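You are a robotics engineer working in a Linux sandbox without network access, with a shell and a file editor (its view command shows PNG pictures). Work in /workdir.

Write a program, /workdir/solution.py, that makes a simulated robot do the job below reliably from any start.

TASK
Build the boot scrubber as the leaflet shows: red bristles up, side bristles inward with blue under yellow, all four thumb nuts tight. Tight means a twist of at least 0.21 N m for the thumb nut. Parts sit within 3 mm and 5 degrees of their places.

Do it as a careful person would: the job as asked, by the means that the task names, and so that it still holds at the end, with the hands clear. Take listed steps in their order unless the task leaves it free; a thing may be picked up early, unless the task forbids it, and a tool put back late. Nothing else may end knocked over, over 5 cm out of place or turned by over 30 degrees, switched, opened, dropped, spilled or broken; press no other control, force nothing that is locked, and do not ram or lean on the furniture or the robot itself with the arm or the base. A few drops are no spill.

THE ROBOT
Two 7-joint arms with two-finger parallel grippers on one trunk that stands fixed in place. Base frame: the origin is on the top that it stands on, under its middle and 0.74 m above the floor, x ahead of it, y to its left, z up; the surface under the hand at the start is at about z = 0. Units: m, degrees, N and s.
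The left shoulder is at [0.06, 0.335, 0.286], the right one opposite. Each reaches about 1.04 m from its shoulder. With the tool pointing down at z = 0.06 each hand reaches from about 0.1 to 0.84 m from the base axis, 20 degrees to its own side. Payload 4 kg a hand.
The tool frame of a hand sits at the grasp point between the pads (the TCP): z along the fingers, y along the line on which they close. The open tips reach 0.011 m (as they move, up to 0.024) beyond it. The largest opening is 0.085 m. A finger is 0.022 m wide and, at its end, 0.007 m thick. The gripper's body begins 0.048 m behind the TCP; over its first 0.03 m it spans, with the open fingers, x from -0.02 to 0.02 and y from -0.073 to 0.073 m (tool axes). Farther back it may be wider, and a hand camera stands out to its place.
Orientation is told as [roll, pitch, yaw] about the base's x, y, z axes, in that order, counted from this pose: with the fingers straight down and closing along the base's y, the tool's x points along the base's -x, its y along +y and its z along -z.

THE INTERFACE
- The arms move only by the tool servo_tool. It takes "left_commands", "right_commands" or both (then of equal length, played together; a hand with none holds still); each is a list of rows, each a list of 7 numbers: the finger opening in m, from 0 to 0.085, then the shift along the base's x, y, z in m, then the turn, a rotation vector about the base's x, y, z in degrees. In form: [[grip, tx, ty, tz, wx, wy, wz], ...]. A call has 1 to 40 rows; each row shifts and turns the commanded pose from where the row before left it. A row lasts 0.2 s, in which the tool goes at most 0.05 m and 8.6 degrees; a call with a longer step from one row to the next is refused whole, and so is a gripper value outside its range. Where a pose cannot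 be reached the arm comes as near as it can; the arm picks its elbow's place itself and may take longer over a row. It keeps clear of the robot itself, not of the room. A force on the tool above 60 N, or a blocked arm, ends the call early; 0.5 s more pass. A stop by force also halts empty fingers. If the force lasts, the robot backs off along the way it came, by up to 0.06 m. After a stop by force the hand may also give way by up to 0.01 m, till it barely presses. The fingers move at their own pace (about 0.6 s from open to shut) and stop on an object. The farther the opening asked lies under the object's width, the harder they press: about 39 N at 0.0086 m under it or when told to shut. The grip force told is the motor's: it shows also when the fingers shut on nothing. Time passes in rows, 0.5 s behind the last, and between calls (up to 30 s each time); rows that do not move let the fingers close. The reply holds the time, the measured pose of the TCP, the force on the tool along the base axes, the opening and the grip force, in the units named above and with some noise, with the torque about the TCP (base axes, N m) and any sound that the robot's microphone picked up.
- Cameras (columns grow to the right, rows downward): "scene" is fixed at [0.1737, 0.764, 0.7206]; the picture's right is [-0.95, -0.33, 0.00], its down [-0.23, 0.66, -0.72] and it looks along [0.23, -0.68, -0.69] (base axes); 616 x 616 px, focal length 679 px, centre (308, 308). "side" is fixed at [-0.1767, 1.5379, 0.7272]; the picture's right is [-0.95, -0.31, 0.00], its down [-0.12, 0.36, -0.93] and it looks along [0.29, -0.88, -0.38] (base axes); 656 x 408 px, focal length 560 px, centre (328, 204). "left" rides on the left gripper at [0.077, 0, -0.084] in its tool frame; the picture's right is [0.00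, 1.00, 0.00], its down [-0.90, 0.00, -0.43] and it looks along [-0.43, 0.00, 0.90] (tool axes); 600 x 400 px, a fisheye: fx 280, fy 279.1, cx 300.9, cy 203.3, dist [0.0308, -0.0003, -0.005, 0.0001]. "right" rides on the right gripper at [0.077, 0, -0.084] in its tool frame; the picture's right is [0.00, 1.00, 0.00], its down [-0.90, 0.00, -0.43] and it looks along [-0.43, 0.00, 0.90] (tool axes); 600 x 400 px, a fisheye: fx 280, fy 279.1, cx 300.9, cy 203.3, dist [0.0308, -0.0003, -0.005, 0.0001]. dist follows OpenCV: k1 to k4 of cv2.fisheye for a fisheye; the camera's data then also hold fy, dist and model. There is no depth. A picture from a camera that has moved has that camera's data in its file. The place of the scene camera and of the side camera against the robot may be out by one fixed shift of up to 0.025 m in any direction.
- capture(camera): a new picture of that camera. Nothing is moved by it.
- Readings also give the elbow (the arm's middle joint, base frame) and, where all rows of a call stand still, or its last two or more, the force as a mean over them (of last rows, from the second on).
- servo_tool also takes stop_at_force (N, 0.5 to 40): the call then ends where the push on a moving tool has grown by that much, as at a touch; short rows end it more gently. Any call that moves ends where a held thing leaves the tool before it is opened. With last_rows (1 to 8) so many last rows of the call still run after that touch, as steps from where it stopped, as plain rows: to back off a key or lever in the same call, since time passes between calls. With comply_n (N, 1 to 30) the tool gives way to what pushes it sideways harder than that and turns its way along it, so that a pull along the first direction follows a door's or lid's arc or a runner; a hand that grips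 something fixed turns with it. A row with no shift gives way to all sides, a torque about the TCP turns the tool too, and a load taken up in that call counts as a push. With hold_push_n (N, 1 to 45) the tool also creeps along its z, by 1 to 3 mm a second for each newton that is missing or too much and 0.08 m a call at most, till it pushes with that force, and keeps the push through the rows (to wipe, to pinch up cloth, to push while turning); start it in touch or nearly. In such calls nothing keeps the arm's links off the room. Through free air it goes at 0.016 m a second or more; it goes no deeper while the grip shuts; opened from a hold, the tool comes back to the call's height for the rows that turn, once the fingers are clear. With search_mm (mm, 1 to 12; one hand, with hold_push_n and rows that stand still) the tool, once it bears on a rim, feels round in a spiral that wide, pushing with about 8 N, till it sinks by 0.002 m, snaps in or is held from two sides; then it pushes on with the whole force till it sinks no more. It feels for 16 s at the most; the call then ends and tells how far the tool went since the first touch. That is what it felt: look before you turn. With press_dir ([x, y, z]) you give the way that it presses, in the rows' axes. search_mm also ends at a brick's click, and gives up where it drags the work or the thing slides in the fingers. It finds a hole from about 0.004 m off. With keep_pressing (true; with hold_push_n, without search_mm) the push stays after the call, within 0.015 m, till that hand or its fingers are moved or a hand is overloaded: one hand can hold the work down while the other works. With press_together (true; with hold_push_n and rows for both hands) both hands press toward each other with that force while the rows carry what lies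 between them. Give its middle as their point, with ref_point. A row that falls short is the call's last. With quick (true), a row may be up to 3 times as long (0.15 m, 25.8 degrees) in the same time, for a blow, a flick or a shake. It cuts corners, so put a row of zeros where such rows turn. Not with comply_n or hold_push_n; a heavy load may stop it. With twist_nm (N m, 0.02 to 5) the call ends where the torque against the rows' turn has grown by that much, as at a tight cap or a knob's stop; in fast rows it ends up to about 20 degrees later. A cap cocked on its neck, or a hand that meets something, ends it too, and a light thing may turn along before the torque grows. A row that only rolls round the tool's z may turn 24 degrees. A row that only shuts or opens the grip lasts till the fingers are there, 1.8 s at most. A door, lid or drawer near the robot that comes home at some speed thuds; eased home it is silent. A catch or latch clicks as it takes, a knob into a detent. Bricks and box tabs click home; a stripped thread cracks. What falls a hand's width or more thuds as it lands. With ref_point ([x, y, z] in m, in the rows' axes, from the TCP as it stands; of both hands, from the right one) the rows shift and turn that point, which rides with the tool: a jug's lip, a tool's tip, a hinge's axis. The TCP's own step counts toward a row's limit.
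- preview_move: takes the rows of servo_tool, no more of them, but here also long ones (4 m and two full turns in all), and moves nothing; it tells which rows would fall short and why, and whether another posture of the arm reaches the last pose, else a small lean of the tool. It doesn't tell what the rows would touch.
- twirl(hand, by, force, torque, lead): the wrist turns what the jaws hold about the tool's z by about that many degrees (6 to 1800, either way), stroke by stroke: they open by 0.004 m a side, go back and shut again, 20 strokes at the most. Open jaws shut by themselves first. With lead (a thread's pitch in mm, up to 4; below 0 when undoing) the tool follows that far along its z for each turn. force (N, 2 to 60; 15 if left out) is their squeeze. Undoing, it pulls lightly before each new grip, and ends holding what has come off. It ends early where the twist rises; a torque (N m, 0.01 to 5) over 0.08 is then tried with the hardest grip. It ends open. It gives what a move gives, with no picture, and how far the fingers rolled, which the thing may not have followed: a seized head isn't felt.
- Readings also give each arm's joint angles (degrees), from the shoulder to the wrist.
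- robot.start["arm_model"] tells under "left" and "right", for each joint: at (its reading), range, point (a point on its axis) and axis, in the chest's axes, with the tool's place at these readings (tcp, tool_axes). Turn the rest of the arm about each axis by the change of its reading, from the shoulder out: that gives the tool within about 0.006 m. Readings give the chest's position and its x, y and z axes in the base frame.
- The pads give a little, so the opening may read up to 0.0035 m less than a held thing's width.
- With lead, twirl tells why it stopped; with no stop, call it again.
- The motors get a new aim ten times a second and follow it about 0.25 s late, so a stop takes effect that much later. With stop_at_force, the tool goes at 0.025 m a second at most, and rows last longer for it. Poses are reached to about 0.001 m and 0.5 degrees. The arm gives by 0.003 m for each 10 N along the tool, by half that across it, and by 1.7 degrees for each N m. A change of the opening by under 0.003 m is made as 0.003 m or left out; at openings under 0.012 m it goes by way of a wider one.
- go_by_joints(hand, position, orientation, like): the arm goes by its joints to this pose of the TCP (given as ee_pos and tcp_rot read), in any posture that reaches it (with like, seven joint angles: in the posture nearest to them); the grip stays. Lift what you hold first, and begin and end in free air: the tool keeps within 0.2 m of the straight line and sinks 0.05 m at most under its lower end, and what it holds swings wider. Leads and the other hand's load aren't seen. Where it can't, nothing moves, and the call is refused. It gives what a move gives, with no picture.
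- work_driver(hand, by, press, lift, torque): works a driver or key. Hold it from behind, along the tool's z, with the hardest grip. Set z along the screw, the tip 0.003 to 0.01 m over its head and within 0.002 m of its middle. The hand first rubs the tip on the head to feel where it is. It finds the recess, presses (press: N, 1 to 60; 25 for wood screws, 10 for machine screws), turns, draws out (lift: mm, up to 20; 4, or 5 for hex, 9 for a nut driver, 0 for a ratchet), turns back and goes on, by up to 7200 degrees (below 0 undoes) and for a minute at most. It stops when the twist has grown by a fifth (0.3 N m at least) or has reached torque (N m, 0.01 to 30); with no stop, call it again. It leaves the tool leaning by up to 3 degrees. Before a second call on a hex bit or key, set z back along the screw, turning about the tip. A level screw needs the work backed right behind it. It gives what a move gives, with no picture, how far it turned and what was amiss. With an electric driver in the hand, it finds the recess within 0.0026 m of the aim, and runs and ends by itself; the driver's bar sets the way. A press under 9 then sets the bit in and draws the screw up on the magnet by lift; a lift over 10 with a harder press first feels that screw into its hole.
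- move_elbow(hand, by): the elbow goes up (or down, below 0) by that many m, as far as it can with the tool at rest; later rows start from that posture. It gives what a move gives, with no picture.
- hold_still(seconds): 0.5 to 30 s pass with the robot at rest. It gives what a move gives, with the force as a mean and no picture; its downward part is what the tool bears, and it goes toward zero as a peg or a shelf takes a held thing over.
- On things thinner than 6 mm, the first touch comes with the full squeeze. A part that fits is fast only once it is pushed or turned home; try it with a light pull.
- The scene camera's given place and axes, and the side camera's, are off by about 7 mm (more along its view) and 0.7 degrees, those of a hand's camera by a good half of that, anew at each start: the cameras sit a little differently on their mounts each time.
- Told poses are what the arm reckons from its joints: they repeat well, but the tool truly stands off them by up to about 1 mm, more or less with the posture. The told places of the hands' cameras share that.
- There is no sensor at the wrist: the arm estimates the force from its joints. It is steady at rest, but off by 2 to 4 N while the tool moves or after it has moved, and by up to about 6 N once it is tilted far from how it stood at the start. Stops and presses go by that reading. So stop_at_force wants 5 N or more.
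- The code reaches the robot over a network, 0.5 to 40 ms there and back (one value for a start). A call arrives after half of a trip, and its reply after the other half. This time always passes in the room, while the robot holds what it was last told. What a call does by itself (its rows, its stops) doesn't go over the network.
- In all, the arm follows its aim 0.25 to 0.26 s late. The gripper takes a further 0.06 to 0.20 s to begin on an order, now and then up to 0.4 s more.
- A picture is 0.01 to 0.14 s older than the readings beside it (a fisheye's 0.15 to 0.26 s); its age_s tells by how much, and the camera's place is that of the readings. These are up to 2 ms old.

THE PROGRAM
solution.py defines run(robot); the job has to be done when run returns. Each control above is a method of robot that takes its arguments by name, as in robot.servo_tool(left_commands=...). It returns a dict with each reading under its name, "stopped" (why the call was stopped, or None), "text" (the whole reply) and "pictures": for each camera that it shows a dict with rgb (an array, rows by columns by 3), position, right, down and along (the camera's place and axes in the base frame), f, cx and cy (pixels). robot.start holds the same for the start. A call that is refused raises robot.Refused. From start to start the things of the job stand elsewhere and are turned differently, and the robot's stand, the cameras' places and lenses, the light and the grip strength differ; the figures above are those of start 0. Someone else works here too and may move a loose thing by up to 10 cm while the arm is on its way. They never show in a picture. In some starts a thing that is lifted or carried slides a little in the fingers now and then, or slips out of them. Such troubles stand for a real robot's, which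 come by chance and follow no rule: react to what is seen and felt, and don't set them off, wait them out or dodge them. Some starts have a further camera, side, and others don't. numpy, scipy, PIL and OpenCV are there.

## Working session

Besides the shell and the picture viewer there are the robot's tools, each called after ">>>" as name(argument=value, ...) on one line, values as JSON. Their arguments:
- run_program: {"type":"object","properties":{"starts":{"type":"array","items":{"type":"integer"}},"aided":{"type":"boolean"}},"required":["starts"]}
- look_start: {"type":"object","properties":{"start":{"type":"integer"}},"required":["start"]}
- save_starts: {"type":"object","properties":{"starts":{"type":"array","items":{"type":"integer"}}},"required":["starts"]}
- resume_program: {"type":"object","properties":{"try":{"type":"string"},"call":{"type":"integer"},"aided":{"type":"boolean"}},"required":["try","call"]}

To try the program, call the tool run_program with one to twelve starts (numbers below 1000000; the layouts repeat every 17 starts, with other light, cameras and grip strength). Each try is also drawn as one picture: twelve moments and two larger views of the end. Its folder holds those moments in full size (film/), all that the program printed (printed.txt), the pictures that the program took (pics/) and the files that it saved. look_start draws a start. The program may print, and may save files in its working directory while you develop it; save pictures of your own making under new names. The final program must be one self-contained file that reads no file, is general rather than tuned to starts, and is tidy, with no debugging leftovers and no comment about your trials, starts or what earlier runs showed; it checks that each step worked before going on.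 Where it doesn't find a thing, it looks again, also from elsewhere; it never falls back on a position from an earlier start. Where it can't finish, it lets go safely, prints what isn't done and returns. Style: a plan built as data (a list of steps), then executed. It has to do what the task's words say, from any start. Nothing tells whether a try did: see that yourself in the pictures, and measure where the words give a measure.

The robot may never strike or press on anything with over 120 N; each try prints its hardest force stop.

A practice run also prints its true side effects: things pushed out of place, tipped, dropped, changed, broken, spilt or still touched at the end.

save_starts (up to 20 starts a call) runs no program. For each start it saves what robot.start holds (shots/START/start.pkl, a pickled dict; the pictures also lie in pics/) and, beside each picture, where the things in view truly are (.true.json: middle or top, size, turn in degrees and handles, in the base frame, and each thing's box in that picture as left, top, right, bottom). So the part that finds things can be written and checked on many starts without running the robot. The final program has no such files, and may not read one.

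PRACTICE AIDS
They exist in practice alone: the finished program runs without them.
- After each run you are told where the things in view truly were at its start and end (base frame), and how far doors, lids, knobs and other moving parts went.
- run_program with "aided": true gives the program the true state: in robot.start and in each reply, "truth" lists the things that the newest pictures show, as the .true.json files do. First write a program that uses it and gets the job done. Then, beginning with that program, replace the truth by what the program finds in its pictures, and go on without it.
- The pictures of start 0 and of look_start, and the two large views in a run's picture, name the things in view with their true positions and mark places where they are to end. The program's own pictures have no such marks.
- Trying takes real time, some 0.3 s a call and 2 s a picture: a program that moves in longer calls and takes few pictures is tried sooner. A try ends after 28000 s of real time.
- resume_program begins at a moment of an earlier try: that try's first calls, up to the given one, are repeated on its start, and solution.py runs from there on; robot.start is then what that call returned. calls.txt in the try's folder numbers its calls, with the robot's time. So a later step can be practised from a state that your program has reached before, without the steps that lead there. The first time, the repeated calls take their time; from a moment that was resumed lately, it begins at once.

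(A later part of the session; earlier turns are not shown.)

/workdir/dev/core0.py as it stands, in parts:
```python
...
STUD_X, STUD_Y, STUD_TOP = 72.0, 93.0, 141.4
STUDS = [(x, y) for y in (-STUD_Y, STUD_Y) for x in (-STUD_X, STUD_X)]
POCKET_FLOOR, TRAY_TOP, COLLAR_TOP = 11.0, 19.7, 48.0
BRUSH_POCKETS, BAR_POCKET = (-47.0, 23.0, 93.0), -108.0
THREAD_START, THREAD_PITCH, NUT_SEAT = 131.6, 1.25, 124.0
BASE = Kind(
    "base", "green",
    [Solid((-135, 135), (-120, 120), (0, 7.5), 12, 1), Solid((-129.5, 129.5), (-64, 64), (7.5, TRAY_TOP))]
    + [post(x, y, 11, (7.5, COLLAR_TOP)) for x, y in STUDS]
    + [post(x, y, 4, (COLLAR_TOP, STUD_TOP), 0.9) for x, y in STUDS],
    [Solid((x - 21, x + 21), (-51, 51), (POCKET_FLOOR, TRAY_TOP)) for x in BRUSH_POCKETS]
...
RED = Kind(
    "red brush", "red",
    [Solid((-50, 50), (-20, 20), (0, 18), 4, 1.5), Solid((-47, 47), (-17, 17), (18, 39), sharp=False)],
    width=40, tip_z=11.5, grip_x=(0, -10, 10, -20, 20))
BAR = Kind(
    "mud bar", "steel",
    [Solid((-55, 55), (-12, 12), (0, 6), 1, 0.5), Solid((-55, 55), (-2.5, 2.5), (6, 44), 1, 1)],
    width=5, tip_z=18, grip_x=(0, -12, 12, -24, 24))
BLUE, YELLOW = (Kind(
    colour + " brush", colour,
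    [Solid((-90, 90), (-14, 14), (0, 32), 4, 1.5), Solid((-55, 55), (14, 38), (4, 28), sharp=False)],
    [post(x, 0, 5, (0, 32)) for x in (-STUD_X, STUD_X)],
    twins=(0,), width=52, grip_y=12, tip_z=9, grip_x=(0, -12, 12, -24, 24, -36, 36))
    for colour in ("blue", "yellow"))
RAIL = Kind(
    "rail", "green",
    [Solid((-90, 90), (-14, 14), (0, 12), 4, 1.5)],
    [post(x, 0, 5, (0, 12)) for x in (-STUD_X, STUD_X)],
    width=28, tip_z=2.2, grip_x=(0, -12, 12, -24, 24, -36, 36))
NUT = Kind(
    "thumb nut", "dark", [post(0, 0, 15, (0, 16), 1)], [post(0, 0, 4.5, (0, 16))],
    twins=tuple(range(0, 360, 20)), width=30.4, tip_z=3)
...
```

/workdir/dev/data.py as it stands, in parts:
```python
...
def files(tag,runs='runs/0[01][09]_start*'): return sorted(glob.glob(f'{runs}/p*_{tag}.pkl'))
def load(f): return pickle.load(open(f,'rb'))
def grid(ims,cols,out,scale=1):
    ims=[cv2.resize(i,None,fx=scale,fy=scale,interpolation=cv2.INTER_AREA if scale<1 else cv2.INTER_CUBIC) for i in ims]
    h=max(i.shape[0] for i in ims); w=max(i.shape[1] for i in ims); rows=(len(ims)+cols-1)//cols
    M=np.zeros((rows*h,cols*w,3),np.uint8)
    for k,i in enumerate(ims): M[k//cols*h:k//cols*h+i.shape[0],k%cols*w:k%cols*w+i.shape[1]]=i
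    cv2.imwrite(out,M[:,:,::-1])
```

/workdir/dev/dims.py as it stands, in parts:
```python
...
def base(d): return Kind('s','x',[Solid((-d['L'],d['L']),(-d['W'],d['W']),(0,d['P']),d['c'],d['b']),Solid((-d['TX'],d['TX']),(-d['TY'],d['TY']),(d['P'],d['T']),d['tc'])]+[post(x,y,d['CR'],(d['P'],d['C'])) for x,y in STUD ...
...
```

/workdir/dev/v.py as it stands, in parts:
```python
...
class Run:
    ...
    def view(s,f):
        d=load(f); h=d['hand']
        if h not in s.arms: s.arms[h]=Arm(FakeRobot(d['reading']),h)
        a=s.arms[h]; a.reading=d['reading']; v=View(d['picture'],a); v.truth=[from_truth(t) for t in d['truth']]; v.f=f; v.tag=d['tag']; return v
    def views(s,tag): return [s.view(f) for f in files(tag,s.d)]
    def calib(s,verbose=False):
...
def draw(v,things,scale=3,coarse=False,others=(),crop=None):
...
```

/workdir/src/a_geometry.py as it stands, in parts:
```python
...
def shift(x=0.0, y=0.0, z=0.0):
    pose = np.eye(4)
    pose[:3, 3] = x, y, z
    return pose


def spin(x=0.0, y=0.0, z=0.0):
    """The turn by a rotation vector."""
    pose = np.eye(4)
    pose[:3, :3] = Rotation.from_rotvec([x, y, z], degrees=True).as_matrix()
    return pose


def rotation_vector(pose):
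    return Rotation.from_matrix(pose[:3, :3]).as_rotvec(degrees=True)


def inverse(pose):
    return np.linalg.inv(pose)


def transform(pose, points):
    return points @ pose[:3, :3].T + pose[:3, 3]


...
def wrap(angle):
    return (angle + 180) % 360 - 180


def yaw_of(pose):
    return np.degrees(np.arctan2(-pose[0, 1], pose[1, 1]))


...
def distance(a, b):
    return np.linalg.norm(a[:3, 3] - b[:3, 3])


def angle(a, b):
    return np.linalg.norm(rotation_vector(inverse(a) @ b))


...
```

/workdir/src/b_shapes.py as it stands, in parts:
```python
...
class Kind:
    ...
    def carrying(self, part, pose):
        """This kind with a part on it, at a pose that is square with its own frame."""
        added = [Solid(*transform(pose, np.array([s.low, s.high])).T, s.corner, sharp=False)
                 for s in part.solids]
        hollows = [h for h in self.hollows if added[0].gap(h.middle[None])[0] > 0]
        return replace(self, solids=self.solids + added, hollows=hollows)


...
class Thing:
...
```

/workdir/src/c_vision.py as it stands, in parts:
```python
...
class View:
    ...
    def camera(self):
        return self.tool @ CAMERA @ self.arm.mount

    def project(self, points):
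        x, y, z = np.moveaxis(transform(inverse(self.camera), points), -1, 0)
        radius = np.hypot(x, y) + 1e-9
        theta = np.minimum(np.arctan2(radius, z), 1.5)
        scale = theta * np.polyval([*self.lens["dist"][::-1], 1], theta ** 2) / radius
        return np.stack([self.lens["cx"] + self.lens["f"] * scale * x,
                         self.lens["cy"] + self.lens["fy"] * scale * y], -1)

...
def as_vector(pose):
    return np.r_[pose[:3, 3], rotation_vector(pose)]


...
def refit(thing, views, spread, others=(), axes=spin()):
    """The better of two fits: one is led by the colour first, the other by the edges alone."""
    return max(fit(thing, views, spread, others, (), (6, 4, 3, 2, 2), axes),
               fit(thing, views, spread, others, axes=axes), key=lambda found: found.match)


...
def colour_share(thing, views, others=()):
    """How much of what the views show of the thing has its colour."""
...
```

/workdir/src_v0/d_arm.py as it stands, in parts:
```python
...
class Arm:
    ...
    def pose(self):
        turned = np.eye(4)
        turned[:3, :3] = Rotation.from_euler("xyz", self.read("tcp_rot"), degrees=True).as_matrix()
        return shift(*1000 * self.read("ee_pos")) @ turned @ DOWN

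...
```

```bash
cd /workdir; cat > dev/t5.py <<'E'
from dev.v import *
import sys
plan = [(RED, shift(x, 0, POCKET_FLOOR) @ spin(z=90)) for x in BRUSH_POCKETS] + [(BAR, shift(BAR_POCKET, 0, POCKET_FLOOR) @ spin(z=90))]
for k, z in ((BLUE, 48), (YELLOW, 80), (RAIL, 112)): plan += [(k, shift(0, -STUD_Y, z)), (k, shift(0, STUD_Y, z) @ spin(z=180))]
plan += [(NUT, shift(x, y, THREAD_START)) for x, y in STUDS]
rng=np.random.default_rng(0); out=[]
def rel(t,pose):
    tw=min(t.kind.twins,key=lambda w:angle(t.pose@spin(z=w),pose)); v=as_vector(inverse(pose)@t.pose@spin(z=tw))
    if t.kind is NUT: v[5]=0
    return v
for d in RUNS[int(sys.argv[1])::2]:
    r=Run(d).calib(); kind=BASE; todo=list(plan)
    for f in files('*_*',d):
        tag,col=f[:-4].split('_')[-2:]
        if tag=='trouble': continue
        v=r.view(f); K=[k for k in PARTS if k.colour==col][0]; B=Thing(kind,r.base[v.arm.name].pose)
        T=[t for t in v.truth if t.kind is K]
        if not T: continue
        t=min(T,key=lambda t:np.linalg.norm((t.pose-v.tool)[:2,3]))
        if t.t['tilt']>5 or np.linalg.norm((t.pose-v.tool)[:2,3])>48: continue
        oth=[u for u in v.truth if u is not t and u.kind is not BASE and u.pose[2,3]<1]
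        if tag in('hover','down'):
            g=Thing(K,shift(*rng.normal(0,1,2))@t.pose); a=refit(g,[v],IN_PLACE,oth+[B]); a.c=colour_share(a,[v],oth+[B])
            an=rng.uniform(0,6.3); g=Thing(K,shift(55*np.cos(an),55*np.sin(an))@t.pose); b=refit(g,[v],IN_PLACE,oth+[B]); 
            out.append((tag,K.name,f,rel(a,t.pose),a.match,a.c,(b.match,colour_share(b,[v],oth+[B]),distance(b.pose,g.pose)))); continue
        k,slot=min([p for p in todo if p[0] is K],key=lambda p:np.linalg.norm((B.pose@p[1]-t.pose)[:2,3]))
        if tag in('held','seat'):
            h=inverse(v.tool)@t.pose; y=(h@shift(y=K.grip_y))[1,3]; e=rotation_vector(inverse(v.tool)@t.pose@inverse(inverse(v.tool)@t.pose)@v.tool@inverse(v.tool))
            g=v.tool@shift(rng.uniform(-2.5,2.5),-y,rng.uniform(-6,1))@h
            if K is not NUT:
                dy=wrap(2*(yaw_of(v.tool)-yaw_of(g)))/2; g=g@spin(z=dy)
            a=refit(Thing(K,g),[v],IN_FINGERS,[B],v.tool); b=fit(B,[v],IN_PLACE,[a],())
            out.append((tag,K.name,f,rel(a,b.pose@slot) if tag=='seat' else rel(a,t.pose),a.match,b.match,rel(b,B.pose)))
        if tag=='after':
            b=fit(B,[v],IN_PLACE,[t],()); a=fit(Thing(K,b.pose@slot),[v],(1,1,4,1,1,1),[b],(),(4,3,2,2))
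            out.append((tag,K.name,f,rel(a,b.pose@slot),a.match,b.match,rel(t,B.pose@slot)))
            kind=kind.carrying(K,slot); todo=[p for p in todo if p[1] is not slot]
pickle.dump(out,open(f'/tmp/h{sys.argv[1]}.pkl','wb'))
E
cat > dev/t6.py <<'E'
import pickle,numpy as np
np.set_printoptions(precision=2,suppress=True,linewidth=220)
R=sum([pickle.load(open(f'/tmp/h{i}.pkl','rb')) for i in (0,1)],[])
for tag in('hover','down','held','seat','after'):
    for k in sorted({r[1] for r in R}):
        L=[r for r in R if r[0]==tag and r[1]==k]; E=np.array([r[3] for r in L]); X=np.array([r[6] for r in L])
        print(tag,k[:4],len(L),'mean',E.mean(0)[:3].round(1),'p95',np.percentile(np.abs(E),95,axis=0).round(1),'max',np.abs(E).max(0)[:3].round(1),'m',np.percentile([r[4] for r in L],[0,10,50]),'c/bm',np.percentile([r[5] for r in L],[0,50]),('moved m,c',X[X[:,2]<10].max(0)[:2]) if tag in('hover','down') else np.abs(X).max(0)[[0,1,2,5]].round(1))
E
python3 -m dev.t5 0 & python3 -m dev.t5 1; wait; python3 dev/t6.py
```

```text
hover blue 32 mean [-0.   0.1  0. ] p95 [0.7 0.9 0.2 0.  0.  0.6] max [0.9 1.1 0.2] m [0.94 0.97 0.99] c/bm [0.96 0.98] ('moved m,c', array([0.61, 0.83]))
hover mud  14 mean [ 0.8  0.2 -0. ] p95 [1.3 1.  0.  0.  0.  0.8] max [1.3 1.4 0. ] m [0.75 0.77 0.8 ] c/bm [0.42 0.74] ('moved m,c', array([0.4 , 0.49]))
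hover rail 33 mean [-0.2  0.1  0. ] p95 [1.3 0.7 0.1 0.  0.  0.5] max [1.5 0.9 0.2] m [0.77 0.82 0.88] c/bm [0.97 0.98] ('moved m,c', array([0.54, 0.8 ]))
hover red  46 mean [-0.1  0.1 -0. ] p95 [0.9 1.  0.  0.  0.  0.6] max [1.  1.7 0. ] m [0.77 0.82 0.95] c/bm [0.89 0.97] ('moved m,c', array([0.82, 0.54]))
hover thum 62 mean [-0.   0.1 -0. ] p95 [0.8 0.9 0.  0.  0.  0. ] max [0.9 1.3 0. ] m [0.76 0.78 0.84] c/bm [0.85 0.95] ('moved m,c', array([0.37, 0.36]))
hover yell 31 mean [ 0.  0. -0.] p95 [0.8 0.7 0.1 0.  0.1 0.7] max [1.2 0.8 0.2] m [0.86 0.95 0.99] c/bm [0.98 0.99] ('moved m,c', array([0.6 , 0.88]))
down blue 30 mean [0.1 0.1 0. ] p95 [0.7 0.8 0.2 0.  0.  0.6] max [1.1 1.1 0.4] m [0.79 0.89 0.95] c/bm [0.9  0.97] ('moved m,c', array([0.56, 0.78]))
down mud  14 mean [1.1 0.4 0. ] p95 [1.6 1.2 0.1 0.  0.  0.6] max [1.9 1.5 0.1] m [0.74 0.82 0.85] c/bm [0.37 0.65] ('moved m,c', array([0.77, 0.49]))
down rail 29 mean [-0.1 -0.1  0.1] p95 [1.4 0.6 0.3 0.  0.1 0.5] max [2.2 0.7 0.4] m [0.66 0.83 0.89] c/bm [0.69 0.97] ('moved m,c', array([0.52, 0.86]))
down red  44 mean [-0.1  0.1  0. ] p95 [0.9 0.9 0.  0.  0.  1. ] max [1.2 1.  0. ] m [0.71 0.79 0.96] c/bm [0.72 0.94] ('moved m,c', array([0.62, 0.69]))
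down thum 54 mean [ 0.1  0.2 -0. ] p95 [0.9 1.3 0.  0.  0.  0. ] max [1.  1.4 0. ] m [0.45 0.5  0.59] c/bm [0.49 0.9 ] ('moved m,c', array([0.45, 0.72]))
down yell 30 mean [ 0.  -0.1  0.1] p95 [0.8 0.8 0.5 0.  0.1 0.8] max [1.  0.9 0.6] m [0.77 0.83 0.91] c/bm [0.83 0.99] ('moved m,c', array([0.63, 0.98]))
held blue 41 mean [0.  0.  0.4] p95 [1.  0.8 1.5 0.2 1.2 0.5] max [1.4 0.9 1.8] m [0.83 0.9  0.96] c/bm [0.66 0.82] [1.2 0.7 0.1 0.2]
held mud  19 mean [0.5 0.3 1. ] p95 [1.4 1.1 2.8 0.3 1.  0.6] max [1.6 1.3 4. ] m [0.7  0.75 0.8 ] c/bm [0.81 0.84] [1.  1.1 0.2 0.1]
held rail 35 mean [ 0.2 -0.2  0.2] p95 [1.3 0.7 1.4 0.1 1.2 0.6] max [1.8 0.9 1.8] m [0.79 0.85 0.91] c/bm [0.57 0.81] [1.3 1.  0.1 0.3]
held red  56 mean [-0.1  0.1  0.2] p95 [1.1 1.  6.5 0.1 1.5 0.7] max [1.5 1.2 9.1] m [0.63 0.8  0.94] c/bm [0.81 0.87] [0.9 0.9 0.4 0.1]
held thum 60 mean [ 0.1 -0.6 -0.8] p95 [1.1 1.8 2.6 0.9 0.7 0. ] max [1.4 1.9 9. ] m [0.24 0.62 0.69] c/bm [0.54 0.74] [1.2 0.9 0.1 0.2]
held yell 41 mean [0.1 0.  0.3] p95 [0.8 0.7 1.3 0.3 0.7 0.8] max [1.5 1.2 1.9] m [0.84 0.88 0.94] c/bm [0.65 0.85] [1.1 0.8 0.1 0.3]
seat blue 27 mean [ 0.   0.5 14.4] p95 [ 1.2  1.  86.1  0.3  1.5  0.5] max [ 1.3  1.5 90.7] m [0.85 0.88 0.97] c/bm [0.49 0.75] [0.9 0.8 0.3 0.2]
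seat mud  14 mean [-1.  -0.1  1.8] p95 [3.2 0.6 8.3 0.2 0.9 0.7] max [3.7 0.9 9.7] m [0.56 0.73 0.81] c/bm [0.8  0.86] [0.8 1.  0.2 0.1]
seat rail 26 mean [0.  0.3 0.5] p95 [1.3 0.6 3.4 0.1 0.8 0.5] max [1.3 0.8 6.5] m [0.82 0.83 0.9 ] c/bm [0.48 0.73] [1.1 0.6 0.2 0.2]
seat red  41 mean [-0.4 -0.3  2.1] p95 [2.5 0.9 5.3 0.2 0.8 0.7] max [ 4.   1.1 11.9] m [0.69 0.84 0.95] c/bm [0.81 0.86] [0.8 0.7 0.6 0.1]
seat thum 46 mean [-0.6 -0.2  0.8] p95 [1.3 1.4 8.8 0.7 0.7 0. ] max [ 3.7  3.5 16.9] m [0.35 0.6  0.67] c/bm [0.5  0.75] [1.  0.9 0.1 0.2]
seat yell 27 mean [0.1 0.6 2. ] p95 [1.2 1.  2.7 0.3 0.5 0.5] max [ 1.8  1.1 42.9] m [0.85 0.88 0.93] c/bm [0.62 0.72] [1.  0.6 0.1 0.3]
after blue 27 mean [0.1 0.3 0.4] p95 [0.8 0.8 1.  0.2 0.7 0.4] max [1.3 0.8 1.4] m [0.86 0.92 0.99] c/bm [0.62 0.81] [2.3 1.9 0.9 0.8]
after mud  14 mean [-0.5 -0.2 -1.3] p95 [0.8 0.6 1.8 0.6 0.8 0.5] max [0.9 0.7 1.8] m [0.77 0.83 0.91] c/bm [0.71 0.8 ] [1.5 0.8 1.  0.8]
after rail 26 mean [0.2 0.1 0.4] p95 [1.1 0.6 2.2 0.2 0.9 0.5] max [1.1 1.7 2.7] m [0.42 0.75 0.87] c/bm [0.61 0.78] [ 1.8  1.1 31.5  0.8]
after red  41 mean [ 0.1 -0.2  0.1] p95 [0.7 0.6 1.7 0.1 0.2 0.5] max [1.2 0.7 2.5] m [0.78 0.91 1.  ] c/bm [0.84 0.89] [1.5 1.1 1.2 1.2]
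after thum 46 mean [ 0.1 -0.1  0.2] p95 [0.5 0.6 1.1 0.2 0.2 0. ] max [0.6 0.7 1.4] m [0.64 0.67 0.74] c/bm [0.58 0.74] [1.3 1.3 1.5 0. ]
after yell 27 mean [0.2 0.4 0.3] p95 [1.1 0.9 1.  0.3 0.4 0.3] max [1.7 1.  2.2] m [0.43 0.95 0.99] c/bm [0.68 0.79] [ 1.5  1.3 31.5  0.8]<string>:405: RuntimeWarning: Mean of empty slice.
numpy/_core/_methods.py:144: RuntimeWarning: invalid value encountered in scalar divide
  ret = ret.dtype.type(ret / rcount)
<string>:405: RuntimeWarning: Mean of empty slice.
numpy/_core/_methods.py:144: RuntimeWarning: invalid value encountered in scalar divide
  ret = ret.dtype.type(ret / rcount)
```

```bash
cd /workdir; sed -i 's|out.append((tag,K.name,f,rel(a,b.pose@slot) if tag==.seat. else rel(a,t.pose),a.match,b.match,rel(b,B.pose)))|out.append((tag,K.name,f,rel(a,b.pose@slot) if tag=="seat" else rel(a,t.pose),a.match,b.match,rel(b,B.pose),rel(a,t.pose),draw(v,[a],1) if abs(rel(a,t.pose)[:3]).max()>2.5 else None))|' dev/t5.py
python3 -m dev.t5 0 2>/dev/null & python3 -m dev.t5 1 2>/dev/null; wait; cat > dev/t7.py <<'E'
from dev.data import *
np.set_printoptions(precision=1,suppress=True,linewidth=220)
R=sum([pickle.load(open(f'/tmp/h{i}.pkl','rb')) for i in (0,1)],[])
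L=sorted([r for r in R if r[0] in('held','seat') and r[8] is not None],key=lambda r:(r[1],-abs(r[7]).max()))
print(len(L),{k:sum(r[1]==k for r in L) for k in {r[1] for r in L}})
L=[r for k,n in (('mud bar',2),('red brush',6),('thumb nut',4)) for r in [r for r in L if r[1]==k][:n]]
for r in L: print(r[2][9:],r[7],round(r[4],2))
grid([r[8][70:400,150:450] for r in L],6,'dev/a.png',0.9)
E
python3 -m dev.t7
```

```text
35 {'red brush': 22, 'mud bar': 6, 'thumb nut': 7}
start13/p034_held_steel.pkl [ 1.6 -0.5  4.   0.1 -1.1 -0.1] 0.77
start4/p038_seat_steel.pkl [ 3.3  0.6 -1.3 -0.  -0.6 -0.3] 0.78
start13/p016_held_red.pkl [-0.4 -0.1 -9.1 -0.   1.3  0.4] 0.95
start12/p016_held_red.pkl [-0.8 -0.2 -8.3  0.   1.5 -0.1] 0.83
start8/p016_held_red.pkl [ 0.1  0.6  6.7 -0.  -0.5 -0. ] 0.83
start15/p017_held_red.pkl [-0.1  1.2 -6.5 -0.   1.4  0.2] 0.75
start14/p016_held_red.pkl [-0.5  0.3 -5.5 -0.  -1.8 -0.2] 0.79
start13/p027_held_red.pkl [ 0.4 -0.1 -5.5 -0.  -1.1  0.2] 0.63
start4/p076_held_dark.pkl [ 0.2 -0.3  9.   0.1  0.1  0. ] 0.24
start4/p087_seat_dark.pkl [ 0.3  0.8  7.1  0.1 -0.1  0. ] 0.35
start10/p081_seat_dark.pkl [ 1.  -4.7 -6.3  0.9  0.2  0. ] 0.62
start4/p086_held_dark.pkl [ 0.7  1.9  5.6  0.2 -0.2  0. ] 0.49
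```

View /workdir/dev/a.png

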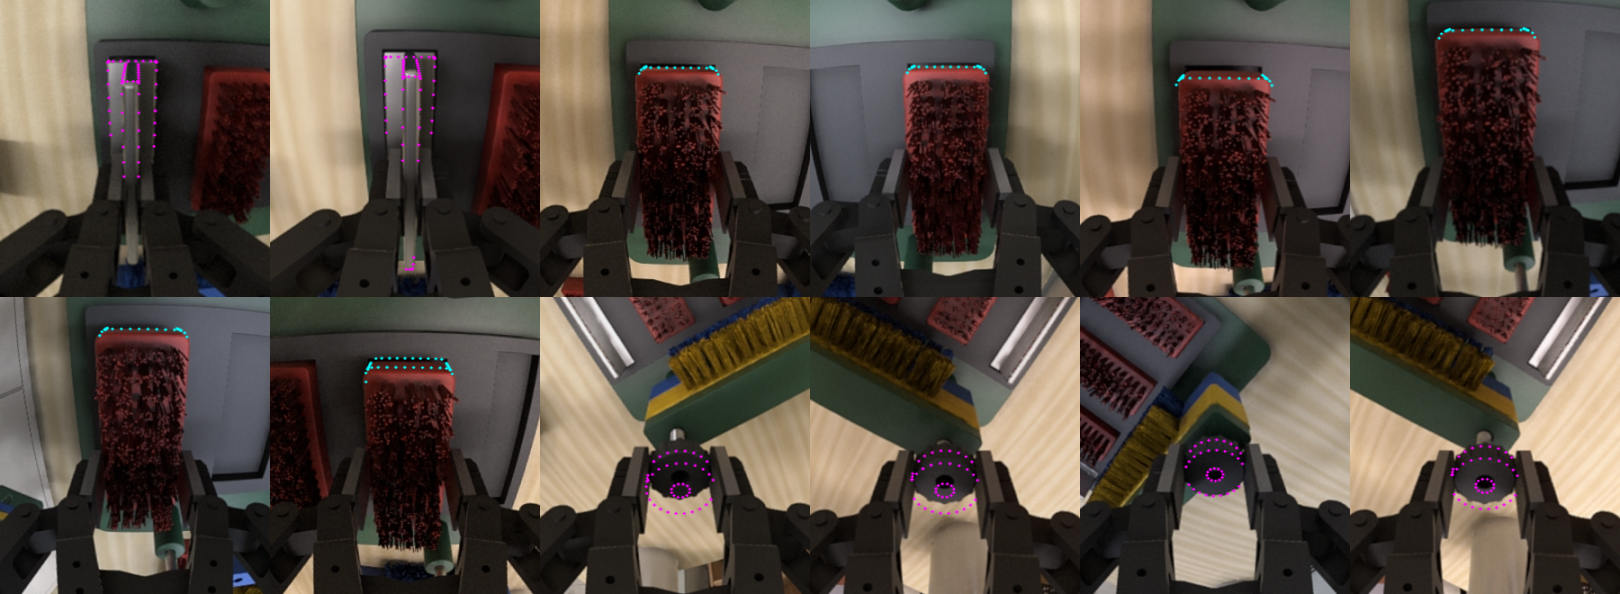

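```bash
cd /workdir; cat > dev/t8.py <<'E'
from dev.v import *
ims=[]
for d in RUNS[2:8]:
    r=Run(d).calib()
    for tag in('down_steel','held_steel'):
        v=r.views(tag)[-1]; t=[t for t in v.truth if t.kind is BAR][0]
        a=refit(t,[v],IN_PLACE); 
        e=min((transform(a.pose,np.array([x,0,6.])) for x in(-55,55)),key=lambda p:np.linalg.norm(p-v.camera[:3,3])); u=v.project(e).astype(int)
        print(tag,t.t['size'],as_vector(inverse(t.pose)@a.pose),transform(inverse(t.pose),v.camera[:3,3]))
        im=draw(v,[a],3); ims.append(im[max(0,(u[1]-35)*3):(u[1]+65)*3,(u[0]-42)*3:(u[0]+42)*3])
grid(ims[::2]+ims[1::2],6,'dev/a.png',1)
E
python3 -m dev.t8
```

```text
down_steel [0.11, 0.024, 0.044] [ 1.33  0.45  0.05  0.04 -0.01  0.33] [-74.43  -1.53 122.72]
held_steel [0.11, 0.024, 0.044] [ 0.8   0.55 -0.05  0.03  0.   -0.27] [-74.57  -1.95 122.48]
down_steel [0.11, 0.024, 0.044] [ 0.4   0.85  0.04  0.   -0.    0.24] [-78.56  -0.71 135.7 ]
held_steel [0.11, 0.024, 0.044] [ 0.38  0.59  0.01  0.01 -0.    0.11] [-78.24  -1.39 135.6 ]
down_steel [0.11, 0.024, 0.044] [ 1.5   0.15  0.05  0.05 -0.01 -0.52] [-77.2   -0.47 129.9 ]
held_steel [0.11, 0.024, 0.044] [ 0.65  0.3  -0.    0.03 -0.01 -0.11] [-77.88  -0.75 129.74]
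down_steel [0.11, 0.024, 0.044] [ 0.1   0.55  0.05 -0.    0.   -0.52] [-79.51   1.63 132.28]
held_steel [0.11, 0.024, 0.044] [ 0.24 -0.27  0.01  0.03 -0.   -0.57] [-79.07   0.68 132.69]
down_steel [0.11, 0.024, 0.044] [ 0.96  0.03  0.06 -0.   -0.01 -0.14] [-82.89   2.12 135.02]
held_steel [0.11, 0.024, 0.044] [ 0.27  0.84 -0.    0.03  0.01 -0.3 ] [-84.18   3.8  134.98]
down_steel [0.11, 0.024, 0.044] [ 1.   -0.2   0.03  0.   -0.01 -0.56] [-77.73   7.3  130.21]
held_steel [0.11, 0.024, 0.044] [ 0.09  0.55 -0.02  0.   -0.01 -0.9 ] [-77.92   8.43 129.82]
```

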